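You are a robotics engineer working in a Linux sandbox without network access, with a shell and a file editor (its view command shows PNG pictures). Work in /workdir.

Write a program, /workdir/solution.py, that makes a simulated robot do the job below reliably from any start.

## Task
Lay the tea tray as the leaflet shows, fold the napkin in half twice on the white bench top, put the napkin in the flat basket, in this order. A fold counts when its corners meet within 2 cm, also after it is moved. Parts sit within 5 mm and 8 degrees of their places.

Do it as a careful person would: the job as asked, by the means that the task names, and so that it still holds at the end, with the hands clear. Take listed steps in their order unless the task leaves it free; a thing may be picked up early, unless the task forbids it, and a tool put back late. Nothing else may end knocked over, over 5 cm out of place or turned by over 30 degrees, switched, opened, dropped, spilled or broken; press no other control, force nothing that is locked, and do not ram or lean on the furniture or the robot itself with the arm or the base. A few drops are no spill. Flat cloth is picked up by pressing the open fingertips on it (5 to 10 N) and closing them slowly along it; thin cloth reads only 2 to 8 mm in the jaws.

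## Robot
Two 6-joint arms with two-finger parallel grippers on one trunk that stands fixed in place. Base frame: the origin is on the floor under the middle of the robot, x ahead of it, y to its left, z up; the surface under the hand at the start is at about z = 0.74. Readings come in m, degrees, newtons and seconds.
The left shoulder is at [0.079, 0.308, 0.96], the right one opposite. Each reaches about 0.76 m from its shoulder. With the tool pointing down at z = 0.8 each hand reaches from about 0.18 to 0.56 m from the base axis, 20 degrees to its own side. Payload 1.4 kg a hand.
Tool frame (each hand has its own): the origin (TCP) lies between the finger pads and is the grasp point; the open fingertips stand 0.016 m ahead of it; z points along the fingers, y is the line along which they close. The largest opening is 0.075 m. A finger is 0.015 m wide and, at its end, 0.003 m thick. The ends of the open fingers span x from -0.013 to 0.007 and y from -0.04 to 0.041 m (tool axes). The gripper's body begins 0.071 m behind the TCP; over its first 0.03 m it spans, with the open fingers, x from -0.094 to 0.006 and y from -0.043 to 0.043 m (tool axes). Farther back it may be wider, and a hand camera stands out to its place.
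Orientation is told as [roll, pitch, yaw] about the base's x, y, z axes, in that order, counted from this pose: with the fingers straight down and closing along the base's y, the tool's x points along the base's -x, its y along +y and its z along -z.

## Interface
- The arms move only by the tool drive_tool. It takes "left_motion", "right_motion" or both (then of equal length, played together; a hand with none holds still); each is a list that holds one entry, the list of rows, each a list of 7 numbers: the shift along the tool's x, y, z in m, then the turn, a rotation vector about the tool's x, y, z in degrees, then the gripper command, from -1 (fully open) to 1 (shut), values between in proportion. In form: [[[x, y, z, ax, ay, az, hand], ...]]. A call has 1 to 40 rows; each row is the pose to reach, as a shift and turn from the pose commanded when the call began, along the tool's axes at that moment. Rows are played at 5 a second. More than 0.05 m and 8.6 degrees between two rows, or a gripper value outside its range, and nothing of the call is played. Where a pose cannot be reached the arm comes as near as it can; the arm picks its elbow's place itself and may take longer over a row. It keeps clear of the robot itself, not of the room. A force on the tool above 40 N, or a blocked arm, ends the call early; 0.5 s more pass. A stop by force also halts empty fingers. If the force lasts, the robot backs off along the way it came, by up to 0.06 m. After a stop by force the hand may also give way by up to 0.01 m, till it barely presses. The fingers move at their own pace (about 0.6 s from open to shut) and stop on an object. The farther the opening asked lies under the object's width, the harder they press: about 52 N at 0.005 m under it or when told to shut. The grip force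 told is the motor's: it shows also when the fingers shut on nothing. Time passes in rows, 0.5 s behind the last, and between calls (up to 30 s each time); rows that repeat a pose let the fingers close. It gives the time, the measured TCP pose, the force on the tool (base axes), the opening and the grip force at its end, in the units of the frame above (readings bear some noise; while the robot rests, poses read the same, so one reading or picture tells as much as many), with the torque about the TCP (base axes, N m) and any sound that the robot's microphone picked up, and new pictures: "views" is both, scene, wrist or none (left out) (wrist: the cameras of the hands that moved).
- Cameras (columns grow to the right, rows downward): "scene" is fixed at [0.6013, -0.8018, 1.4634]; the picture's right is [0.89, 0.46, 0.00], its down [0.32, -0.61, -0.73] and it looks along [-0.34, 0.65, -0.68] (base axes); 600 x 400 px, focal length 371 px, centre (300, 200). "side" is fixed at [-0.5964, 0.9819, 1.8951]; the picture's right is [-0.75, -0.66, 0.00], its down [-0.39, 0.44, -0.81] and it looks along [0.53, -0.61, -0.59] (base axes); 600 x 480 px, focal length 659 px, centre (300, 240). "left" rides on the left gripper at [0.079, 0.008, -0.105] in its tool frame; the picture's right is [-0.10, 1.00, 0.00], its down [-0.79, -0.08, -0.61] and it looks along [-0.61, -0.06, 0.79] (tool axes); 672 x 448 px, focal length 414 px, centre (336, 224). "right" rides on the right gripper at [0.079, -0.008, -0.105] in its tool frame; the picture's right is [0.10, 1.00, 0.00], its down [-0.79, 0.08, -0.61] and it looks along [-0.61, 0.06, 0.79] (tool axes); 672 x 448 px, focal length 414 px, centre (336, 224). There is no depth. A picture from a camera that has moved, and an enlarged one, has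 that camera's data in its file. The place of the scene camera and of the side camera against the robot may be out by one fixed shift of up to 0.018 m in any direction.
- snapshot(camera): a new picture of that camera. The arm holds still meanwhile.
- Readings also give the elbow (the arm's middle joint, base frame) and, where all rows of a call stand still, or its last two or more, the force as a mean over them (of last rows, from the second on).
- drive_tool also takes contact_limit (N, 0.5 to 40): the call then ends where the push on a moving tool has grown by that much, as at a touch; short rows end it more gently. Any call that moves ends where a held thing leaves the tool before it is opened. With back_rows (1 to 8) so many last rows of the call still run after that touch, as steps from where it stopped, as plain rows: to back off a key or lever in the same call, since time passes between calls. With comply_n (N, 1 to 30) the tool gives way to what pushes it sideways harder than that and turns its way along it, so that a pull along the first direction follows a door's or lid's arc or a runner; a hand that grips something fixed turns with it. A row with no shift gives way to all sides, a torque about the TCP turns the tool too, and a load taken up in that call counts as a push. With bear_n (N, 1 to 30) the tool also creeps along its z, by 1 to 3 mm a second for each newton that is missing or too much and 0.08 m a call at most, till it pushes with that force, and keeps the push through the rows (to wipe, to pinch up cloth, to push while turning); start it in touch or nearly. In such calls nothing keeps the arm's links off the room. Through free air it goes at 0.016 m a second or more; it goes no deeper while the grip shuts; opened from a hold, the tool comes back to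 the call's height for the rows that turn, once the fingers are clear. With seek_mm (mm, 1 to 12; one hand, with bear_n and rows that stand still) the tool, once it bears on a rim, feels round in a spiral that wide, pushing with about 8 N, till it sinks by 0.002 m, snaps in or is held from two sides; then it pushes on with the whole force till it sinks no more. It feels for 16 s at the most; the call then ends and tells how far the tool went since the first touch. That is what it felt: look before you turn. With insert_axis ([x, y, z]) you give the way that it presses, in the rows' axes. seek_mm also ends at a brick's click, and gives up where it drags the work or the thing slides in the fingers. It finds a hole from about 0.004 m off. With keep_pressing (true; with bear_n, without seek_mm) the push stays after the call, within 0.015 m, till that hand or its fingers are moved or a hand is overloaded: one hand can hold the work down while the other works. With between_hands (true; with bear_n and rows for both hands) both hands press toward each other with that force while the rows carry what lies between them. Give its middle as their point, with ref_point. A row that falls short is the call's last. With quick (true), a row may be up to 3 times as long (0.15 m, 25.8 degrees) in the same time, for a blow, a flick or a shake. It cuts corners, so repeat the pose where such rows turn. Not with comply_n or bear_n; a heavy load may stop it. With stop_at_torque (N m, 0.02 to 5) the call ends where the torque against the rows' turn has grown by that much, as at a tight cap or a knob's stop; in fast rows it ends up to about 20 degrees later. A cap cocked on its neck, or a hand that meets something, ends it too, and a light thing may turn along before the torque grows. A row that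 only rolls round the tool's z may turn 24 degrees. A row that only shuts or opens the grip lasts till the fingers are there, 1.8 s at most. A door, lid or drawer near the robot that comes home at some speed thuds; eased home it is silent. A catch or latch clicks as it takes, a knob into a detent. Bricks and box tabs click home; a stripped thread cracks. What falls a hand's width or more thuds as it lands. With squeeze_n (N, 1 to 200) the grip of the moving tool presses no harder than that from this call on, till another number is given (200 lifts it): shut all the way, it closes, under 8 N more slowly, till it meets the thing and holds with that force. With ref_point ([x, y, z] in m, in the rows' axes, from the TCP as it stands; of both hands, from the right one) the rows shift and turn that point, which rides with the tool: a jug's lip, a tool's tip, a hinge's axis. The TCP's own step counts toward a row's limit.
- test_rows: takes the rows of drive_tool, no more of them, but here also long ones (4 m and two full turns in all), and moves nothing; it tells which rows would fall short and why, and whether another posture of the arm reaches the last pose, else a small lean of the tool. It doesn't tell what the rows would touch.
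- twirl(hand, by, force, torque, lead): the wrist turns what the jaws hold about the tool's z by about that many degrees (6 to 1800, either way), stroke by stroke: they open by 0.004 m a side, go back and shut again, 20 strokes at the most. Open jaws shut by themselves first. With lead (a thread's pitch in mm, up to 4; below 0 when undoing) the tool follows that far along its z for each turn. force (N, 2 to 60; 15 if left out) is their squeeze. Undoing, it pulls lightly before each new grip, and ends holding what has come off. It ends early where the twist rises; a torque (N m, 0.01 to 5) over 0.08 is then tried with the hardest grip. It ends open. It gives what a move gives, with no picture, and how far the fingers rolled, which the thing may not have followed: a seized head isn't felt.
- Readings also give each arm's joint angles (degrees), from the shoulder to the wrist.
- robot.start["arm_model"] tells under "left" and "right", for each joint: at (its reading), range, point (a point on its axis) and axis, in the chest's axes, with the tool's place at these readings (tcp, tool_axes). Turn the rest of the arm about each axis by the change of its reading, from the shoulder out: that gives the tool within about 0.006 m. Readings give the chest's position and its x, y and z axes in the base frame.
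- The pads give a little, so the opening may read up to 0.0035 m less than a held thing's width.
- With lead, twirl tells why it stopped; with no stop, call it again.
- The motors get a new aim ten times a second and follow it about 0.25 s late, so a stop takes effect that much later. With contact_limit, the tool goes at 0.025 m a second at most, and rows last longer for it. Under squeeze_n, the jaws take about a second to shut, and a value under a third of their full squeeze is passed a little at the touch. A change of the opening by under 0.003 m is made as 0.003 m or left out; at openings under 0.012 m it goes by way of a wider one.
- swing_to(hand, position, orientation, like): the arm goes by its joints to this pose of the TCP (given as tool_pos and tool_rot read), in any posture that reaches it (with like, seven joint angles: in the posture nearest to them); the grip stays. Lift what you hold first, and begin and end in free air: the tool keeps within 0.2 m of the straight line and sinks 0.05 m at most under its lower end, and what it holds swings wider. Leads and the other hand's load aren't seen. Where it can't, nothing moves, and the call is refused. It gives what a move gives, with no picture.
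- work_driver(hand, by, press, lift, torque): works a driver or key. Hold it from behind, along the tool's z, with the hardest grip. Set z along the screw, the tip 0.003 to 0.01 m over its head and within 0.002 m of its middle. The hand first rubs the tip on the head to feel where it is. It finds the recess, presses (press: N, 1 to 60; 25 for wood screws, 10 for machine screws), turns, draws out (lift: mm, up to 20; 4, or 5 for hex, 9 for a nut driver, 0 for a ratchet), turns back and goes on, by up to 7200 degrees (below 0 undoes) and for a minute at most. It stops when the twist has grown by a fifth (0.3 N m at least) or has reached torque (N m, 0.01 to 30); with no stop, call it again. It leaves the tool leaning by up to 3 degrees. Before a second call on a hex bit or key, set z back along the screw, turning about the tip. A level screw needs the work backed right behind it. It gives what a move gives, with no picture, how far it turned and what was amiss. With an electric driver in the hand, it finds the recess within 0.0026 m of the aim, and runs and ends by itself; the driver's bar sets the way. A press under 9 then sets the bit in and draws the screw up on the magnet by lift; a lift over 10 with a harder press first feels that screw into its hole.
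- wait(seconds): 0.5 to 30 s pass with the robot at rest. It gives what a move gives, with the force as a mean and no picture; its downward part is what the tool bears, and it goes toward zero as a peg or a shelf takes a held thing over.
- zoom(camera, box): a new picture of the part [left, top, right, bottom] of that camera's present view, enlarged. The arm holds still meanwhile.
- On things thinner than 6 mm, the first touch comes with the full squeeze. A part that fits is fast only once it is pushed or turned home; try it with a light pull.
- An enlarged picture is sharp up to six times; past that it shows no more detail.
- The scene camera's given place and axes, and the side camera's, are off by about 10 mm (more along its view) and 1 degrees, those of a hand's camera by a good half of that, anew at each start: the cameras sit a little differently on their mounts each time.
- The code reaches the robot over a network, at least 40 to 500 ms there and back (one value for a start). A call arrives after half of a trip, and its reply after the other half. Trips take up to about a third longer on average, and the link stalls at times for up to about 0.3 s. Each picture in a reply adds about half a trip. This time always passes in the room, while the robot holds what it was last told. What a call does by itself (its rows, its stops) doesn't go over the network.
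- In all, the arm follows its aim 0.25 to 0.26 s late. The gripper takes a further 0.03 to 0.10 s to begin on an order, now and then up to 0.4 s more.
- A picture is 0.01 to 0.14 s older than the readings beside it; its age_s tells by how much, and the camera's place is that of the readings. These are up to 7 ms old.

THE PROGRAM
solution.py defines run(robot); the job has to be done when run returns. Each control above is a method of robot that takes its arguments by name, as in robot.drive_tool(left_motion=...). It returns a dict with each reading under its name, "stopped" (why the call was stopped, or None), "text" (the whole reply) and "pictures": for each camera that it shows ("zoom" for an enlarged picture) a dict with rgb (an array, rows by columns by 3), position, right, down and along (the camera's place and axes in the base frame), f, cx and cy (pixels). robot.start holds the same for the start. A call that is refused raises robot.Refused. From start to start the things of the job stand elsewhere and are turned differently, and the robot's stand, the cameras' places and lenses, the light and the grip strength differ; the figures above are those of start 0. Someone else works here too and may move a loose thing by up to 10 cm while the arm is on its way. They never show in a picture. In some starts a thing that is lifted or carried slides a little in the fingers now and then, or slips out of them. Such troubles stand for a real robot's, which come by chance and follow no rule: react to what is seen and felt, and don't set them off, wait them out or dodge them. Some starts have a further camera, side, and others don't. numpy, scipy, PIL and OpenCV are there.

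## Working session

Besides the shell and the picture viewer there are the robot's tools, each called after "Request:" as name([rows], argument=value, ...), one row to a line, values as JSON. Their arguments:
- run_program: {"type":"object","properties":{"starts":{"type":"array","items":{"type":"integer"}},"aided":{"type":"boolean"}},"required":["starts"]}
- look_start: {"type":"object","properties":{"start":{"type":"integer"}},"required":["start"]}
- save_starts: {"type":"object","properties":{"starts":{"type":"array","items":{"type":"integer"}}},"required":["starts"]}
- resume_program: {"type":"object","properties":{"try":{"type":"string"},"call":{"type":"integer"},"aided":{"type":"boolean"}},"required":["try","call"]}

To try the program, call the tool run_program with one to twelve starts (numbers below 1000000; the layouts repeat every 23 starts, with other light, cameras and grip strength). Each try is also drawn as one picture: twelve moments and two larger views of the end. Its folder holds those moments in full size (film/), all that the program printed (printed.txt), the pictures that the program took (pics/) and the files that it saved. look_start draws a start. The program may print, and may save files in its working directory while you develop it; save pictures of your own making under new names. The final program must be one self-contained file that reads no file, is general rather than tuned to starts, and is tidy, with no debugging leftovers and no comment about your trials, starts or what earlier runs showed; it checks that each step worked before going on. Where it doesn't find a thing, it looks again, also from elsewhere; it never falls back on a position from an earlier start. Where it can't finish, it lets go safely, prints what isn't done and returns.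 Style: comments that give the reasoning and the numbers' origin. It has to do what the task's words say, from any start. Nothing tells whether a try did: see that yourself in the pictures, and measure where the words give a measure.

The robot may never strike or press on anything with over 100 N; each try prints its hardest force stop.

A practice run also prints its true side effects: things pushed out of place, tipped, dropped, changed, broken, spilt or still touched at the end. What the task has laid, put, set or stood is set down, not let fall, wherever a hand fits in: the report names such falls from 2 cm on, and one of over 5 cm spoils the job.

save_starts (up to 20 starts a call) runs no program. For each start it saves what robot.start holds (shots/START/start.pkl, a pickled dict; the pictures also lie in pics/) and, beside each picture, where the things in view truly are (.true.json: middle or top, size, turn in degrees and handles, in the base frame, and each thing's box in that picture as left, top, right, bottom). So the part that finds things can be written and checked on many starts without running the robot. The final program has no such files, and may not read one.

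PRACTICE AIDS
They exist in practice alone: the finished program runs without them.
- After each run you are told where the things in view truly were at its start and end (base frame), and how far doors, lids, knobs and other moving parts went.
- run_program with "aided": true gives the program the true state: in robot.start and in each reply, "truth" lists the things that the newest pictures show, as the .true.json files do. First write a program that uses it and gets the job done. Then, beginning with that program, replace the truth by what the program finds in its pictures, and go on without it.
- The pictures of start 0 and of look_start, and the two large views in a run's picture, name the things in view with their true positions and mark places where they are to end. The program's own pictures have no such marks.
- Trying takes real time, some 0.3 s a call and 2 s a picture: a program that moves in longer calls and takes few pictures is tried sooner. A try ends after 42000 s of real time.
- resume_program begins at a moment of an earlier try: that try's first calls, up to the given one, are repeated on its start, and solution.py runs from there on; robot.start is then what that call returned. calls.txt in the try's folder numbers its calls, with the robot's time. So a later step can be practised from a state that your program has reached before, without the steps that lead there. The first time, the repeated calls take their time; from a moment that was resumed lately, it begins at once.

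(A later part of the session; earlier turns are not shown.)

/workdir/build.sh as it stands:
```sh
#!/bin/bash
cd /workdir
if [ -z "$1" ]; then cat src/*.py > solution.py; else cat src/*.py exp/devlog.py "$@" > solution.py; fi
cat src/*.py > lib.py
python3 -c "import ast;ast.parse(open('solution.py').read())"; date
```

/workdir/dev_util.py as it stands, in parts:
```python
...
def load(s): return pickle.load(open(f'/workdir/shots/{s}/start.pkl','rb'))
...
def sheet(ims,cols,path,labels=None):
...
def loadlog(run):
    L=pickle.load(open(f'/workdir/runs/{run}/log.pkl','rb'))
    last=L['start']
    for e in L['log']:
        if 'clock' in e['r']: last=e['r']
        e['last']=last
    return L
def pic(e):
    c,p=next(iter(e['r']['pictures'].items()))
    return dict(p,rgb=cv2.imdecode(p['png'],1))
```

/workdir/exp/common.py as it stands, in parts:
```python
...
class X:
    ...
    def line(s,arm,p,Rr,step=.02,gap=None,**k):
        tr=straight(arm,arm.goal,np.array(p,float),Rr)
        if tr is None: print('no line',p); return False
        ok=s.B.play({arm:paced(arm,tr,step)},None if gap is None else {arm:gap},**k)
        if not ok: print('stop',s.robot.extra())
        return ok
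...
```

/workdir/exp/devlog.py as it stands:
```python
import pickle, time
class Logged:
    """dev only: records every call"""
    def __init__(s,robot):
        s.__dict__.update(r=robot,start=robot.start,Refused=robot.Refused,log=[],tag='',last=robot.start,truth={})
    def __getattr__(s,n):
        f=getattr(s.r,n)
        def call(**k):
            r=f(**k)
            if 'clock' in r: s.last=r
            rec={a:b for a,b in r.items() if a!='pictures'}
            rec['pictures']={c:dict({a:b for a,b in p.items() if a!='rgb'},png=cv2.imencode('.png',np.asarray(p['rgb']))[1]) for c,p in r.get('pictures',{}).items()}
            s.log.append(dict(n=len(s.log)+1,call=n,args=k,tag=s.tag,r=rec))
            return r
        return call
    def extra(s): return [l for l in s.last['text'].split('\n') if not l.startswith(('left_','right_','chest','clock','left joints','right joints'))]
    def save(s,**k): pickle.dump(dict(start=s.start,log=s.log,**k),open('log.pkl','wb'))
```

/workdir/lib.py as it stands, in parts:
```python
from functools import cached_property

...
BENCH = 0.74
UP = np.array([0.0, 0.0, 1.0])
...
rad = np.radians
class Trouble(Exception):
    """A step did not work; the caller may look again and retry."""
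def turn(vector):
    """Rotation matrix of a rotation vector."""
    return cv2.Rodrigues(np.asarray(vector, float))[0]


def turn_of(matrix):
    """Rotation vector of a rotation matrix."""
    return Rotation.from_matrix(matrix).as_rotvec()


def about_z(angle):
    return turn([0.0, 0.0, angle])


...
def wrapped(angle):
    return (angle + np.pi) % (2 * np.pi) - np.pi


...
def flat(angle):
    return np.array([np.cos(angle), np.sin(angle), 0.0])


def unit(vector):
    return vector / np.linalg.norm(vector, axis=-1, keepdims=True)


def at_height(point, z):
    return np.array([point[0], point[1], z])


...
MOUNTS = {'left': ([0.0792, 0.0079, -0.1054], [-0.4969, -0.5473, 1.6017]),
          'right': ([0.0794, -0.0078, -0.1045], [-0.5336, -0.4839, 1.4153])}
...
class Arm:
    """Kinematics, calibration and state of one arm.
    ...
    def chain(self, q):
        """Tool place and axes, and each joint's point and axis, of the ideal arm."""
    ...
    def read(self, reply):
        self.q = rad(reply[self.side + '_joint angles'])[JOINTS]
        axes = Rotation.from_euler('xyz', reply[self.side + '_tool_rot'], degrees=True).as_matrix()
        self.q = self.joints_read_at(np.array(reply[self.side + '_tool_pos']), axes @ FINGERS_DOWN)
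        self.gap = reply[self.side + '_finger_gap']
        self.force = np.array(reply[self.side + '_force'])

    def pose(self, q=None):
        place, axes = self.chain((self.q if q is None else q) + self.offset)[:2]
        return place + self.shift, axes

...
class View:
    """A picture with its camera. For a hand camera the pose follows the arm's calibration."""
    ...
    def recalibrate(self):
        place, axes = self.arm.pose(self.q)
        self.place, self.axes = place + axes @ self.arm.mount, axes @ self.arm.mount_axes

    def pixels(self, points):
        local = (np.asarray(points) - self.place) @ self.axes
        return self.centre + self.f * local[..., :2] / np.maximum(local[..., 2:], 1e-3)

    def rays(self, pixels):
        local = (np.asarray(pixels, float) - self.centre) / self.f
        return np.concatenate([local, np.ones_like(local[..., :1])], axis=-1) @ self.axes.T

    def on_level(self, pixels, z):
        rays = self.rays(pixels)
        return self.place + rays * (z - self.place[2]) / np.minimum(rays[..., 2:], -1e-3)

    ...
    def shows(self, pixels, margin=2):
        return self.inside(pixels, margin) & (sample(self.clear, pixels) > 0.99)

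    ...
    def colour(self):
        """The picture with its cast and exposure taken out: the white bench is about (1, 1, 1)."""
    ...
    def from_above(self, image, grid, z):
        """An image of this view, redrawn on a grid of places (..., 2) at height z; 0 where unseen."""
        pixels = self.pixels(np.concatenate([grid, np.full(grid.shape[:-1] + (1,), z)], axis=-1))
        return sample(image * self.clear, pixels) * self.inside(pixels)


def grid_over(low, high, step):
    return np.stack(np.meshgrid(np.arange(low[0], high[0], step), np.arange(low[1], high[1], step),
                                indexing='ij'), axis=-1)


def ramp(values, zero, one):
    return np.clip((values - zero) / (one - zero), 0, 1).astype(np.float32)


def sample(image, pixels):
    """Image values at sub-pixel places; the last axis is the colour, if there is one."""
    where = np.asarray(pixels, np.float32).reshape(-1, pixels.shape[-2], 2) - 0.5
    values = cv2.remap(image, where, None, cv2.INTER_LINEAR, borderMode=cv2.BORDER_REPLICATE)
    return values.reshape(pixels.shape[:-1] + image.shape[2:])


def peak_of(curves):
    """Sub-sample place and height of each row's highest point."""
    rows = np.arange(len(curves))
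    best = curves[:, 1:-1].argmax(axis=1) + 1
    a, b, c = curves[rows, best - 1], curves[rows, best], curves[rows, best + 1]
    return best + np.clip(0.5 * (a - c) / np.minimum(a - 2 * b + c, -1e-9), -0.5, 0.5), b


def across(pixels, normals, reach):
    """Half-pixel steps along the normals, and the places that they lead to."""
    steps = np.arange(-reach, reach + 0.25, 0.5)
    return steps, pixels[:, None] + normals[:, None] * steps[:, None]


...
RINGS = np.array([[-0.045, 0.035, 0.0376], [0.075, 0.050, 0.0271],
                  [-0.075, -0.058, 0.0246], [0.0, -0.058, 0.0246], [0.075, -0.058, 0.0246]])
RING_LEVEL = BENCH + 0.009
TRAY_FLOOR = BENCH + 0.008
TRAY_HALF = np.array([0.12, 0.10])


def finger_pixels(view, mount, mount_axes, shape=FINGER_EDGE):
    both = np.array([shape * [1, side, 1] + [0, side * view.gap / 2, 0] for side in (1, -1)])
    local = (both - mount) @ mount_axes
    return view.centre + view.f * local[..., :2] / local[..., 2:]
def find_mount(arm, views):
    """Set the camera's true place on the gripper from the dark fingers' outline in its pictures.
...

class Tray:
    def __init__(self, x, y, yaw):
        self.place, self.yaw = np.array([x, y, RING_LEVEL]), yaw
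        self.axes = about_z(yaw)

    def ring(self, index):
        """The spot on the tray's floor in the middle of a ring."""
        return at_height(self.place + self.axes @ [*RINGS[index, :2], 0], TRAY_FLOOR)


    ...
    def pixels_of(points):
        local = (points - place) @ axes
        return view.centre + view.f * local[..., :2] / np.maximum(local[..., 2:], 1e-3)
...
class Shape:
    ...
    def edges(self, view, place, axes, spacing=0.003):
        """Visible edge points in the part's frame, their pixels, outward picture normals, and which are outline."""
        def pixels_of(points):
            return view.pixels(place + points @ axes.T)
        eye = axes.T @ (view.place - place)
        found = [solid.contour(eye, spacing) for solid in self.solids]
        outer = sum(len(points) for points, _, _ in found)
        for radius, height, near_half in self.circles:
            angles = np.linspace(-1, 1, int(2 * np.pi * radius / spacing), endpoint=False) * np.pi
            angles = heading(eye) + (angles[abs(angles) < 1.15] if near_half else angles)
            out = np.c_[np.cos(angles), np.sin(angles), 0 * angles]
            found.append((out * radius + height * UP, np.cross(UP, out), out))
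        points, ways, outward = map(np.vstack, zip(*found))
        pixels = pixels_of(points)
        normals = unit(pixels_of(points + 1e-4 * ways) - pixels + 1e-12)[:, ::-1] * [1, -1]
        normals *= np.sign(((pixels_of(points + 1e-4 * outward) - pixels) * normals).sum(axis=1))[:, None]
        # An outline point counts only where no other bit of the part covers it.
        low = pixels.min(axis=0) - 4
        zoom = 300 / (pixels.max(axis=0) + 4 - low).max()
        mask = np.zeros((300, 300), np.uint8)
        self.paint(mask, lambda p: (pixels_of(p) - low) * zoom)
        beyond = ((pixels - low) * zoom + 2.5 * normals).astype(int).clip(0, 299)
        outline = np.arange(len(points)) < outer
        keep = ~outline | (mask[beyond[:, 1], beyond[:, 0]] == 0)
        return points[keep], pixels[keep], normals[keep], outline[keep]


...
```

View /workdir/v/a.png

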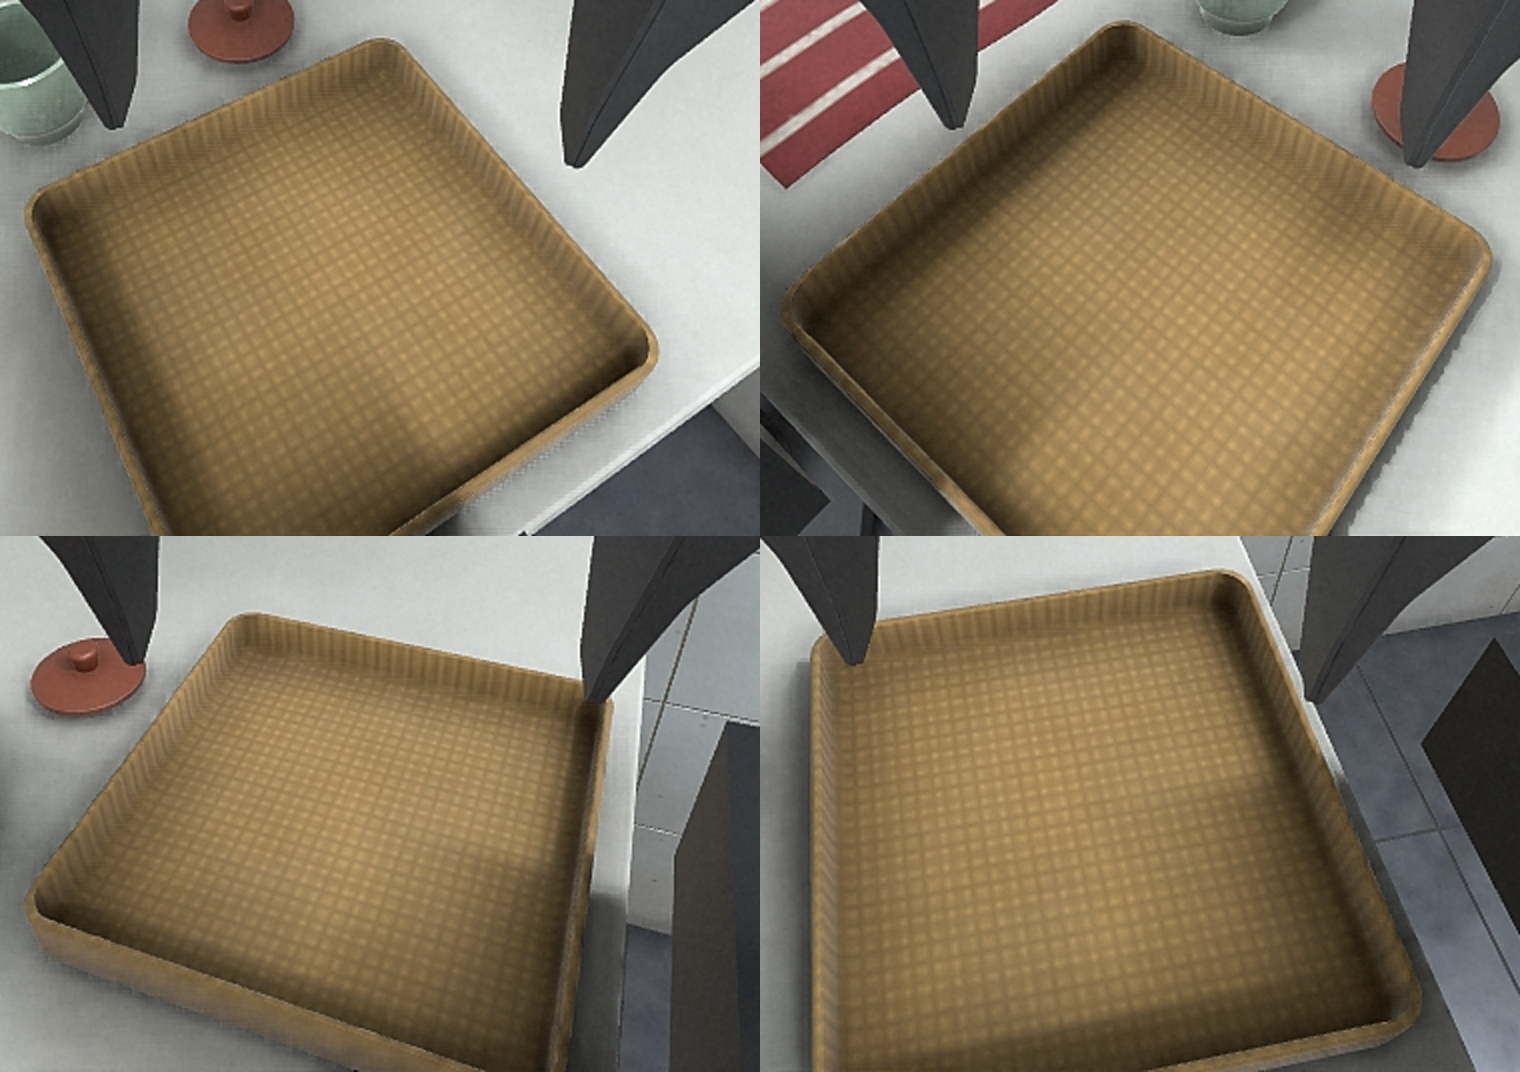

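```bash
cd /workdir && python3 - <<'EOF'
s=open('src/35_calibrate.py').read()
a=s.index('class Tray:'); 
head=s[:a]
new='''class Landmark:
    """A rigid thing lying on the bench, by which a camera can tell where it is."""
    level = BENCH

    def __init__(self, x, y, yaw):
        self.place, self.yaw = np.array([x, y, self.level]), yaw
        self.axes = about_z(yaw)

    def local(self, points):
        return (points - self.place) @ self.axes

    def sight(self, view):
        """The camera's pose in this thing's frame, and the weights of its six errors."""
        seen = view.moved(self.local(view.place), self.axes.T @ view.axes)
        leeway = np.repeat([0.03, 0.08], 3)
        change = self.rough_change(seen, leeway)
        for reach in self.reaches:
            seen = seen.changed(change)
            misses = self.measure(seen, reach)
            fit = least_squares(lambda x: np.r_[misses(seen.changed(x)), x / leeway], np.zeros(6),
                                loss='soft_l1', x_scale=0.01)
            change = fit.x
        if np.median(abs(fit.fun[:-6])) > 0.8:
            raise Trouble('the landmark does not fit')
        # The joints' play (0.6 mm, 0.15 degrees) comes on top of what the picture leaves open.
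        spread = np.linalg.inv(fit.jac.T @ fit.jac) + np.diag(np.repeat([0.0006, 0.0026], 3) ** 2)
        return Sighting(view, self, seen.changed(change), np.linalg.inv(np.linalg.cholesky(spread)))

    @classmethod
    def best_match(cls, grid, yaws, scales, score_for):
        """The highest of score_for(places of a kernel in the thing's frame) over the grid, and the thing there."""
        around = grid_over([-0.16, -0.16], [0.161, 0.161], SEARCH_STEP)
        best = (-1.0, None)
        for yaw in rad(yaws):
            for scale in scales:
                score = sum(cv2.filter2D(image, -1, (part / part.sum()).astype(np.float32), borderType=0)
                            for image, part in score_for(around @ about_z(yaw)[:2, :2] / scale))
                at = np.unravel_index(score.argmax(), score.shape)
                if score[at] > best[0]:
                    best = (float(score[at]), cls(*grid[at], yaw))
        return best


def goldness(view):
    red, green, blue = np.moveaxis(view.colour, -1, 0)
    return np.maximum(0, np.minimum(green - blue, 2.2 * (green - 0.55 * red)))


def off_rings(points):
    """Signed distance of tray-frame points from the nearest ring's middle line."""
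    misses = np.linalg.norm(points[..., None, :2] - RINGS[:, :2], axis=-1) - RINGS[:, 2]
    return np.take_along_axis(misses, abs(misses).argmin(axis=-1)[..., None], -1)[..., 0]


class Tray(Landmark):
    level, reaches = RING_LEVEL, (0.009, 0.007, 0.007)

    def ring(self, index):
        """The spot on the tray's floor in the middle of a ring."""
        return at_height(self.place + self.axes @ [*RINGS[index, :2], 0], TRAY_FLOOR)

    @classmethod
    def search(cls, view):
        """Best match of gold rings on a dark ground in this view: (score up to 1, tray)."""
        grid = grid_over([0.0, -0.4], [0.8, 0.9], SEARCH_STEP)
        gold = ramp(goldness(view), 0.08, 0.2)
        dark = ramp(view.colour.max(axis=2), 0.75, 0.5) * (1 - gold)
        gold, dark = (view.from_above(image, grid, RING_LEVEL) for image in (gold, dark))
        gold_nearby = cv2.GaussianBlur(cv2.dilate(gold, np.ones((2, 2))), (0, 0), 0.8)

        def score_for(local):
            miss = abs(off_rings(local))
            return ((0.65 * gold_nearby, miss < 0.003),
                    (0.35 * dark - 0.8 * gold, (miss > 0.010) & (abs(local) < TRAY_HALF - 0.006).all(axis=-1)))
        return cls.best_match(grid, np.arange(0, 360, 5), (0.93, 1.0, 1.07) if view.arm else (1.0,), score_for)

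    @staticmethod
    def rough_change(seen, leeway):
        gold = np.argwhere((goldness(seen) > 0.14) & (seen.clear > 0))[:, ::-1] + 0.5
        gold = gold[abs(off_rings(seen.on_level(gold, 0))) < 0.016]
        if len(gold) < 150:
            raise Trouble('no rings in view')
        gold = gold[::len(gold) // 600 + 1]
        return least_squares(lambda x: np.r_[off_rings(seen.changed(x).on_level(gold, 0)) / 0.003, x / leeway],
                             np.zeros(6), loss='cauchy', x_scale=0.01).x

    @staticmethod
    def measure(seen, reach):
        """Find the rings' middle lines; gives the function that tells a camera pose's misfit to them."""
        angles = np.arange(48) * np.pi / 24
        rings = np.repeat(RINGS, 48, axis=0)
        outward = np.tile(np.c_[np.cos(angles), np.sin(angles), 0 * angles], (5, 1))
        middles = rings * [1, 1, 0] + outward * rings[:, 2:]
        steps = np.arange(-reach, reach + 1e-6, 0.0003)
        pixels = seen.pixels(middles[:, None] + outward[:, None] * steps[:, None])
        gold = sample(goldness(seen), pixels)
        top = gold.max(axis=1, keepdims=True) + 1e-6
        band = ramp(gold / top, 0.35, 0.65)
        width, middle = band.sum(axis=1) * 0.0003, (band * steps).sum(axis=1) / (band.sum(axis=1) + 1e-6)
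        ends = sample(seen.colour.max(axis=2), pixels[:, [0, -1]]).max(axis=1)
        good = (seen.shows(pixels).all(axis=1) & (top[:, 0] > 0.1) & (band[:, [0, -1]].max(axis=1) == 0)
                & (width > 0.004) & (width < 0.009) & (ends < 0.8))
        if (good.reshape(5, -1).sum(axis=1) >= 15).sum() < 3:
            raise Trouble('too few rings in view')
        found, rings = seen.pixels(middles + outward * middle[:, None])[good], rings[good]
        return lambda view: (np.linalg.norm((view.on_level(found, 0) - rings)[:, :2], axis=1) - rings[:, 2]) / 0.0005


class Basket(Landmark):
    reaches = (22, 10, 5, 3)

    @classmethod
    def search(cls, view):
        """Best match of a tan square in this view: (score up to 1, basket)."""
        grid = grid_over([0.0, -0.9], [0.8, 0.5], SEARCH_STEP)
        tan = view.from_above(ramp(goldness(view) / view.colour.max(axis=2), 0.12, 0.22), grid, BENCH + 0.016)

        def score_for(local):
            out = abs(local).max(axis=-1) - BASKET_HALF
            return (tan, out < 0), (-0.7 * tan, (out > 0.008) & (out < 0.024))
        return cls.best_match(grid, np.arange(-45, 45, 5), (1.05,), score_for)

    @staticmethod
    def rough_change(seen, leeway):
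        return np.zeros(6)

    @staticmethod
    def measure(seen, reach):
        """Find the outline, which is a wall's foot where the camera sees its outside and else its rim."""
        outward = np.repeat([flat(angle) for angle in np.arange(4) * np.pi / 2], 30, axis=0)
        way = np.cross(UP, outward)
        points = outward * BASKET_HALF + way * np.tile(np.linspace(-0.08, 0.08, 30), 4)[:, None]
        points[:, 2] = np.where(outward @ seen.place > BASKET_HALF, 0, BASKET_RIM - BENCH)
        pixels, normals = seen.edge(points, way, outward)
        steps, places = across(pixels, normals, reach + 2)
        tan = sample(goldness(seen), places)
        beyond = np.maximum.accumulate(tan[:, ::-1], axis=1)[:, ::-1]
        at, drop = peak_of(np.where(beyond[:, 4:] < 0.6 * tan[:, :-4].max(axis=1, keepdims=True),
                                    tan[:, :-4] - tan[:, 4:], 0))
        good = (drop > 0.05) & seen.shows(places).all(axis=1)
        if (good.reshape(4, -1).sum(axis=1) >= 8).sum() < 3:
            raise Trouble('too little of the basket in view')
        found = pixels + normals * (steps[0] + 0.5 * at + 1)[:, None]
        return lambda view: ((view.pixels(points) - found) * normals).sum(axis=1)[good] / 0.7


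def fit_arm(arm, sightings, loose):
    """Set an arm's offsets, and the places of the `loose` landmarks, from sightings; gives each one's misfit.

    Only the wrist may be far off. The first arm also fixes the common frame, by leaving
    its hand, in the middle of its workspace, where the readings put it.
    """
    usual = np.array([0.0, 0.3, 1.6, 1.2, np.pi / 2, 0.0])
    usual_place = arm.chain(usual)[0]
    before = [np.r_[thing.place[:2], thing.yaw] for thing in loose]

    def misfit(x):
        arm.offset, arm.shift = x[:6], x[6:9]
        for thing, was, change in zip(loose, before, x[9:].reshape(-1, 3)):
            thing.__init__(*(was + change))
        errors = []
        for view, thing, seen, weights in sightings:
            view.recalibrate()
            errors.append(weights @ np.r_[thing.local(view.place) - seen.place,
                                          turn_of(thing.axes.T @ view.axes @ seen.axes.T)])
        return np.r_[np.concatenate(errors), x[:6] / rad([0.3, 0.3, 0.3, 6, 6, 6]),
                     (arm.pose(usual)[0] - usual_place) / 0.01, x[9:] / 0.3]
    fit = least_squares(misfit, np.r_[arm.offset, arm.shift, np.zeros(3 * len(loose))],
                        x_scale=0.01, loss='soft_l1', f_scale=2)
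    return np.sqrt((misfit(fit.x)[:6 * len(sightings)].reshape(-1, 6) ** 2).mean(axis=1))


'''
head=head.replace("TRAY_HALF = np.array([0.12, 0.10])\n","TRAY_HALF = np.array([0.12, 0.10])\nBASKET_HALF, BASKET_FLOOR, BASKET_RIM = 0.0975, BENCH + 0.004, BENCH + 0.028\nSEARCH_STEP = 0.004\n\nSighting = namedtuple('Sighting', 'view landmark seen weights')\n")
open('src/35_calibrate.py','w').write(head+new)
s=open('src/30_view.py').read()
s=s.replace('''    def pixels(self, points):''','''    def moved(self, place, axes):
        """The same picture, taken for one from another camera pose."""
        other = copy(self)
        other.place, other.axes = place, axes
        return other

    def changed(self, change):
        return self.moved(self.place + change[:3], turn(change[3:]) @ self.axes)

    def pixels(self, points):''')
s=s.replace('''    def rays(self, pixels):''','''    def edge(self, points, ways, outward):
        """Pixels of points on edges that run along `ways`, and the edges' outward normals in the picture."""
        pixels = self.pixels(points)
        normals = unit(self.pixels(points + 1e-4 * ways) - pixels + 1e-12)[:, ::-1] * [1, -1]
        return pixels, normals * np.sign(((self.pixels(points + 1e-4 * outward) - pixels) * normals).sum(axis=1))[:, None]

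    def rays(self, pixels):''')
open('src/30_view.py','w').write(s)
s=open('src/10_geometry.py').read()
s=s.replace("from functools import cached_property","from collections import namedtuple\nfrom copy import copy\nfrom functools import cached_property")
open('src/10_geometry.py','w').write(s)
s=open('src/40_shapes.py').read()
a=s.index("        pixels = pixels_of(points)\n        normals"); b=s.index("        # An outline point")
s=s[:a]+"        pixels, normals = view.edge(place + points @ axes.T, ways @ axes.T, outward @ axes.T)\n"+s[b:]
open('src/40_shapes.py','w').write(s)
EOF
./build.sh
cat > t2.py <<'EOF'
from dev_util import *
from lib import *
import time
np.set_printoptions(suppress=True,linewidth=170)
def calib(run,verbose=True,basket=True):
    L=loadlog(run); st=L['start']; arms={h:Arm(st,h) for h in('left','right')}
    def mk(e):
        h=e['args']['camera']; arms[h].read(e['last']); return View(pic(e),arms[h])
    tray=None; SS={}
    for h,arm in arms.items():
        es=[e for e in L['log'] if e['call']=='snapshot' and e['args']['camera']==h and e['last'][h+'_finger_gap']>.07]
        t0=time.time(); find_mount(arm,[mk(e) for e in es][:7])
        S=[]; loose=[]
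        for tag,K in (('cal',Tray),('flat basket',Basket))[:1+basket]:
            thing=tray if K is Tray else None
            for e in es:
                if e['tag']!=tag: continue
                v=mk(e); sc,t=K.search(v)
                if thing is not None and K is Basket: t=K(*t.place[:2],thing.yaw+wrapped(4*(t.yaw-thing.yaw))/4)
                try: s=t.sight(v)
                except Trouble as x: print(x,sc); continue
                if thing is None: thing=t; loose.append(t)
                S.append(s._replace(landmark=thing))
            if K is Tray: tray=thing
        err=fit_arm(arm,S,loose); SS[h]=S
        if verbose: print(h,'mount',((arm.mount-MOUNTS[h][0])*1e3).round(1),'off',np.degrees(arm.offset).round(2),'shift',(arm.shift*1e3).round(1),[(t.place.round(4),np.degrees(t.yaw).round(2)) for t in loose],err.round(1),round(time.time()-t0,1))
    L['S']=SS
    return L,arms,tray,mk
def napcorner(v,c):
    """true-ish measure of a napkin corner near c: intersect two short edge fits"""
    g=grid_over(c[:2]-.03,c[:2]+.03,.0005); col=v.colour
    red=v.from_above(ramp(col[...,0]-col[...,1],.02,.3),g,.742); ok=v.from_above(np.ones(col.shape[:2],np.float32),g,.742)
    return g,red,ok
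if __name__=='__main__':
    import sys
    for run in sys.argv[1:]:
      for bk in (False,True):
        L,arms,tray,mk=calib(run,True,bk); T={t['name']:t for t in L['start']['truth']}
        C=np.array(T['napkin']['own_corners']); mid=C.mean(0); out=[]
        for e in L['log']:
            if e['tag']=='napkin' and e['call']=='snapshot':
                v=mk(e); o=[]
                for c in C:
                    g,red,ok=napcorner(v,c)
                    if ok.min()<.9 or (red>.5).sum()<500: o.append([np.nan]*2); continue
                    n,lab=cv2.connectedComponents(cv2.morphologyEx((red>.5).astype(np.uint8),cv2.MORPH_CLOSE,np.ones((25,25))))
                    P=g[lab==np.bincount(lab[lab>0]).argmax()]; d=unit(c-mid)[:2]; o.append(P[np.argsort(P@d)[-3:]].mean(0)+.0007*d-c[:2])
                out.append(o)
        out=np.array(out)*1e3; print('   corner err mean',np.nanmean(out,0).round(1).tolist(),'sd',np.nanstd(out,0).mean().round(1),T['flat basket']['centre'],T['tea tray']['centre'])
EOF
python3 t2.py 009_start0 009_start3 009_start16 2>&1 | grep -v Warn
```

```text
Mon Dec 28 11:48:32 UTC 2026
  out=np.array(out)*1e3; print('   corner err mean',np.nanmean(out,0).round(1).tolist(),'sd',np.nanstd(out,0).mean().round(1),T['flat basket']['centre'],T['tea tray']['centre'])
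  var = nanvar(a, axis=axis, dtype=dtype, out=out, ddof=ddof,
left mount [ 7.1 -4.  -3.1] off [ 0.   -0.33 -0.06 -2.9   0.26  2.68] shift [-12.7   1.3  -3.2] [(array([0.3099, 0.2221, 0.749 ]), np.float64(266.48))] [0.3 0.8 0.7 0.6] 6.5
right mount [3.7 5.2 2.2] off [-0.32  0.06  0.03 -0.88 -0.3   2.26] shift [-4.7 -3.4 -3.1] [] [0.5 0.8 1.1 0.8] 6.6
   corner err mean [[-1.4, -11.0], [0.3, -1.0], [-8.2, -2.7], [-5.6, -3.7]] sd 4.8 [0.283, -0.45, 0.754] [0.309, 0.223, 0.748]
left mount [ 7.1 -4.  -3.1] off [ 0.   -0.33 -0.06 -2.9   0.26  2.68] shift [-12.7   1.3  -3.2] [(array([0.3099, 0.2221, 0.749 ]), np.float64(266.48))] [0.3 0.8 0.7 0.6] 6.7
too little of the basket in view 0.701005756855011
right mount [3.7 5.2 2.2] off [-0.69  0.35 -0.12 -1.21 -0.72  1.99] shift [-6.9 -4.3  1.4] [(array([ 0.2815, -0.456 ,  0.74  ]), np.float64(-0.57))] [2.1 2.5 1.5 2.6 3.9 1.6 2.1 1.4 1.2] 7.9
   corner err mean [[-0.1, -4.5], [-0.0, -1.5], [-5.0, -1.1], [1.3, 1.4]] sd 4.0 [0.283, -0.45, 0.754] [0.309, 0.223, 0.748]
left mount [ 4.6  1.4 -1.3] off [-0.   -0.26 -0.1   0.57 -1.16 -0.34] shift [ 1.9  3.1 -4. ] [(array([0.3089, 0.2865, 0.749 ]), np.float64(272.88))] [0.3 0.8 0.8 0.9] 6.8
right mount [ 1.8 -0.9 -1.4] off [-0.21  0.16  0.03 -2.81  0.77 -1.36] shift [-16.2   4.3  -0.6] [] [0.6 0.8 0.8] 5.1
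   corner err mean [[-1.5, -12.7], [nan, nan], [-11.0, -1.7], [-12.7, -12.0]] sd nan [0.35, -0.37, 0.754] [0.308, 0.285, 0.748]
left mount [ 4.6  1.4 -1.3] off [-0.   -0.26 -0.1   0.57 -1.16 -0.34] shift [ 1.9  3.1 -4. ] [(array([0.3089, 0.2865, 0.749 ]), np.float64(272.88))] [0.3 0.8 0.8 0.9] 6.7
right mount [ 1.8 -0.9 -1.4] off [-0.39  0.55 -0.11 -3.46  0.24 -1.34] shift [-17.8   1.9   5.6] [(array([ 0.3463, -0.3735,  0.74  ]), np.float64(12.53))] [3.1 2.1 3.4 1.7 1.4 1.7 0.5 1.6 0.8] 6.2
   corner err mean [[2.5, 0.2], [nan, nan], [-4.0, -0.5], [-3.8, -4.2]] sd nan [0.35, -0.37, 0.754] [0.308, 0.285, 0.748]
left mount [-2.4 -2.1  0.6] off [-0.   -0.39 -0.11  1.86 -1.16 -1.65] shift [ 7.3  2.1 -5.7] [(array([0.3018, 0.2434, 0.749 ]), np.float64(266.64))] [0.3 1.  0.7 0.8] 6.4
right mount [-3.  -1.2  6.6] off [-0.11  0.18  0.01  1.34  1.19 -0.67] shift [ 0.6  3.1 -2.3] [] [0.7 0.7 0.8] 4.9
   corner err mean [[0.5, -10.2], [nan, nan], [-10.6, -3.8], [-10.1, -12.3]] sd nan [0.287, -0.361, 0.754] [0.301, 0.243, 0.748]
left mount [-2.4 -2.1  0.6] off [-0.   -0.39 -0.11  1.86 -1.16 -1.65] shift [ 7.3  2.1 -5.7] [(array([0.3018, 0.2434, 0.749 ]), np.float64(266.64))] [0.3 1.  0.7 0.8] 6.5
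right mount [-3.  -1.2  6.6] off [-0.23  2.42 -0.41 -1.06  0.84 -0.71] shift [-6.  -7.7  9.4] [(array([ 0.2887, -0.376 ,  0.74  ]), np.float64(-1.16))] [ 2.   3.5  4.   1.9  3.   2.2  3.7 25.5] 5.8
   corner err mean [[9.5, 1.8], [nan, nan], [-1.8, -1.9], [2.2, -5.3]] sd nan [0.287, -0.361, 0.754] [0.301, 0.243, 0.748]
```

```bash
cd /workdir && cat > t3.py <<'EOF'
from t2 import *
import sys,warnings; warnings.simplefilter('ignore')
D=[]
for run in ('009_start0','009_start3','009_start16','008_start1','008_start7'):
    L,arms,tray,mk=calib(run,False); T={t['name']:t for t in L['start']['truth']}
    pts=[]
    C=np.array(T['napkin']['own_corners']); mid=C.mean(0)
    for e in L['log']:
        if e['tag']=='napkin' and e['call']=='snapshot':
            v=mk(e)
            for c in C:
                g,red,ok=napcorner(v,c)
                if ok.min()<.9 or (red>.5).sum()<500: continue
                n,lab=cv2.connectedComponents(cv2.morphologyEx((red>.5).astype(np.uint8),cv2.MORPH_CLOSE,np.ones((25,25))))
                P=g[lab==np.bincount(lab[lab>0]).argmax()]; d=unit(c-mid)[:2]; p=P[np.argsort(P@d)[-3:]].mean(0)+.0007*d
                pts.append((v.q,(v.pixels(at_height(p,.742))-v.centre)/v.f,c))
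    S={h:[(s.view.q,type(s.landmark).__name__,s.seen.place,s.seen.axes,s.weights) for s in L['S'][h]] for h in arms}
    LM={type(s.landmark).__name__:s.landmark.yaw for h in arms for s in L['S'][h]}
    D.append(dict(run=run,arms=arms,S=S,pts=pts,T=T,LM=LM))
pickle.dump(D,open('caldata.pkl','wb'))
EOF
python3 t3.py
cat > t4.py <<'EOF'
from t2 import *
import sys
D=pickle.load(open('caldata.pkl','rb'))
def campose(arm,q,x,G):
    p,r,pts,dirs=arm.chain(q); com=p-.1*r[:,2]
    tq=(dirs*np.cross(com-pts,-UP)).sum(1)
    p,r=arm.chain(q+x[:6]+G[4:10]*tq)[:2]
    return p+x[6:9]+r@(arm.mount+x[9:12]),r@turn(x[12:15])@arm.mount_axes
def res_run(d,x,G,parts=False):
    out=[];lab=[]; LM={}
    for k,(n,tn,lev) in enumerate((('Tray','tea tray',RING_LEVEL+G[1]),('Basket','flat basket',BENCH+G[3]))):
        if n not in d['LM']: out.append(x[30+3*k:33+3*k]); lab.append('p'); continue
        t=d['T'][tn]; y=x[30+3*k:33+3*k]; yaw=rad(t['yaw']); yaw=yaw+np.round((d['LM'][n]-yaw)/(np.pi/2))*np.pi/2
        LM[n]=(np.r_[t['centre'][:2]+y[:2],lev],about_z(yaw+y[2]),1+G[2*k]); out.append(y/[.0004,.0004,.005]); lab.append('p')
    for i,h in enumerate(('left','right')):
        arm=d['arms'][h]; y=x[15*i:15*i+15]
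        for q,n,pl,ax,W in d['S'][h]:
            p,r=campose(arm,q,y,G); P,A,s=LM[n]; e=np.r_[(p-P)@A/s-pl,turn_of(A.T@r@ax.T)]
            out.append(W@e); lab.append(h[0]+n[0])
        out.append(np.r_[y[:6]/rad([J,J,J,6,6,6]),y[6:9]/.03,y[9:12]/.001,y[12:]/MR]); lab.append('p')
    for q,u,c in d['pts']:
        p,r=campose(d['arms']['right'],q,x[15:30],G); l=(c-p)@r; out.append((l[:2]/l[2]-u)/.004); lab.append('N')
    return (out,lab) if parts else np.concatenate(out)
def solve(free):
    G=np.zeros(10); X=[np.r_[d['arms']['left'].offset,d['arms']['left'].shift,np.zeros(6),d['arms']['right'].offset*[0,0,0,1,1,1],d['arms']['right'].shift,np.zeros(12)] for d in D]
    for it in range(8):
        rows=[];r=[]; n=36*len(D)+len(free)
        for k,d in enumerate(D):
            r0=res_run(d,X[k],G); Jm=np.zeros((len(r0),n))
            for j in range(36): dx=np.zeros(36); dx[j]=1e-6; Jm[:,36*k+j]=(res_run(d,X[k]+dx,G)-r0)/1e-6
            for j,f in enumerate(free): dg=np.zeros(10); dg[f]=1e-6; Jm[:,36*len(D)+j]=(res_run(d,X[k],G+dg)-r0)/1e-6
            w=1/np.sqrt(1+(r0/2.5)**2); rows.append(Jm*w[:,None]); r.append(r0*w)
        A=np.vstack(rows); b=np.concatenate(r); st=-np.linalg.lstsq(A,b,rcond=None)[0]
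        for k in range(len(D)): X[k]=X[k]+st[36*k:36*k+36]
        G[free]+=st[36*len(D):]
    sd=np.sqrt(np.diag(np.linalg.pinv(A.T@A)))[36*len(D):]
    print('free',free,'cost',round(b@b),'n',len(b),'G',G[free].round(4),'sd',sd.round(4))
    return X,G
J,MR=.3,.004
if __name__=='__main__':
    for free in ([],[0,1,2,3],[5,6,7,8],[0,1,2,3,5,6,7,8]):
        X,G=solve(free)
    for d,x in zip(D,X):
        o,l=res_run(d,x,G,True); print(d['run'],' '.join(f'{a}{np.sqrt((b**2).mean()):.1f}' for a,b in zip(l,o)))
        for y in (x[:15],x[15:30]): print('   ',np.degrees(y[:6]).round(2),(y[6:12]*1e3).round(1),np.degrees(y[12:]).round(2))
EOF
time python3 t4.py
```

```text
too little of the basket in view 0.701005756855011
free [] cost 391 n 562 G [] sd []
free [0, 1, 2, 3] cost 340 n 562 G [-0.0032  0.0074 -0.0073  0.0024] sd [0.0012 0.0009 0.0031 0.0011]
free [5, 6, 7, 8] cost 391 n 562 G [0.0376 0.0159 0.1423 0.1639] sd [0.0044 0.014  0.0229 0.0284]
free [0, 1, 2, 3, 5, 6, 7, 8] cost 330 n 562 G [-0.0012  0.0064 -0.0058  0.0022  0.0207 -0.0128  0.117   0.1119] sd [0.0013 0.0009 0.0031 0.0011 0.0046 0.0146 0.0233 0.0279]
009_start0 p0.8 p1.1 lT0.4 lT0.4 lT0.4 lT0.9 p0.5 rT0.9 rT1.0 rT1.2 rT0.8 rB3.7 rB0.8 rB1.3 rB1.0 rB1.3 p0.7 N0.1 N0.4 N0.1 N1.0 N0.3 N19.3 N0.3 N0.6 N0.5 N0.5 N0.1
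    [-0.08 -0.51  0.04 -2.77  0.27  2.7 ] [-13.9   1.9   3.2  -0.1  -0.1  -0. ] [0.07 0.07 0.  ]
    [-0.38 -0.67 -0.03 -0.52 -0.68  2.25] [-3.2 -1.   0.6  0.6  0.3 -0. ] [ 0.11  0.1  -0.04]
009_start3 p1.0 p0.4 lT0.5 lT0.5 lT0.6 lT1.2 p0.4 rT1.6 rT1.1 rT1.5 rB1.4 rB0.8 rB1.1 rB0.7 rB1.3 rB0.9 p0.5 N0.3 N0.8 N0.9 N0.4
    [-0.12 -0.34  0.01  0.53 -1.07  0.16] [ 0.2  1.1  3.  -0.3 -0.3  0. ] [0.11 0.18 0.03]
    [ 0.02 -0.43  0.01 -2.82  0.26 -1.56] [-11.7   2.    3.5   0.3  -0.3  -0.5] [-0.11  0.13  0.03]
009_start16 p0.6 p1.0 lT0.4 lT0.6 lT0.7 lT1.2 p0.6 rT0.8 rT1.1 rT0.7 rB1.6 rB2.6 rB1.3 rB6.4 rB27.6 p0.5 N0.3 N0.7 N1.0 N0.4 N0.6
    [-0.18 -0.5  -0.    1.79 -1.11 -1.16] [ 5.2  0.8  1.3 -0.6 -0.1 -0.1] [0.01 0.28 0.01]
    [ 0.06 -0.17 -0.2   1.39  0.87 -1.04] [ 4.9  2.2  1.6  1.1  0.3 -0.8] [-0.09  0.22 -0.04]
008_start1 p0.2 p0.0 lT0.6 lT0.7 lT0.5 lT0.8 lT0.5 lT0.4 p0.9 rT0.6 rT1.3 rT0.7 p0.3
    [-0.09 -0.78  0.12 -5.96  1.53  1.06] [-25.9  -3.6   4.8  -0.3   0.    0.3] [ 0.06  0.34 -0.01]
    [-0.01  0.13  0.06  2.78 -0.08 -0.44] [10.5  0.  -0.2  0.3  0.1 -0.2] [ 0.18  0.01 -0.01]
008_start7 p0.6 p0.0 lT0.4 lT0.9 lT0.8 lT1.0 lT0.3 lT0.5 p0.6 rT0.6 rT0.7 rT1.7 rT0.6 p0.6
    [ 0.   -0.4  -0.08  0.7   0.29  2.13] [ 1.1  1.1  2.1 -0.4  0.3 -0.1] [ 0.18  0.38 -0.04]
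    [-0.31  0.48  0.02 -1.89 -1.06 -0.38] [-11.6  -2.3   5.6   0.2   0.2  -0.2] [ 0.25  0.14 -0.02]
real	0m26.386s
user	0m29.718s
sys	0m0.059s
```

```bash
cd /workdir && sed -i 's/^RING_LEVEL = .*/RING_LEVEL = BENCH + 0.014/; s/^TRAY_FLOOR = .*/TRAY_FLOOR = BENCH + 0.012/' src/35_calibrate.py && ./build.sh && cat > t5.py <<'EOF'
from t2 import *
ims=[];lab=[]
for run,ks in (('009_start0',[0,1]),('009_start16',[1,3,4]),('009_start3',[4])):
    L,arms,tray,mk=calib(run,True)
    S=[s for s in L['S']['right'] if isinstance(s.landmark,Basket)]
    for k in ks:
        s=S[k]; a=s.view.rgb.copy()
        for z in (0,.028):
            cv2.polylines(a,[np.round(s.seen.pixels(np.array([[1,1,0],[1,-1,0],[-1,-1,0],[-1,1,0]])*BASKET_HALF+z*UP)).astype(np.int32)],True,(0,255,0),1)
        ims.append(cv2.resize(a[::-1,::-1],None,fx=.75,fy=.75,interpolation=cv2.INTER_AREA)); lab.append(f'{run} {k}')
sheet(ims,3,'v/a.png',lab)
EOF
python3 t5.py | grep right
```

```text
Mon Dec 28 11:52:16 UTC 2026
right mount [3.7 5.2 2.2] off [-0.61  0.02 -0.06 -0.98 -0.67  2.05] shift [-5.8 -3.4  2. ] [(array([ 0.281 , -0.4544,  0.74  ]), np.float64(-0.54))] [1.3 1.5 1.2 1.2 3.8 0.9 1.7 1.2 1.3] 7.8
right mount [-3.  -1.2  6.6] off [-0.31  1.21 -0.36  0.03  0.88 -0.79] shift [-4.1 -2.7  6.1] [(array([ 0.2858, -0.3706,  0.74  ]), np.float64(-1.18))] [ 2.1  2.4  2.4  2.1  2.8  2.1  4.7 26.3] 6.0
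right mount [ 1.8 -0.9 -1.4] off [-0.38  0.27 -0.08 -3.22  0.32 -1.37] shift [-17.2   2.9   5.4] [(array([ 0.3453, -0.3726,  0.74  ]), np.float64(12.57))] [1.9 1.2 1.9 1.7 1.1 1.5 0.5 1.7 1.1] 6.3
```

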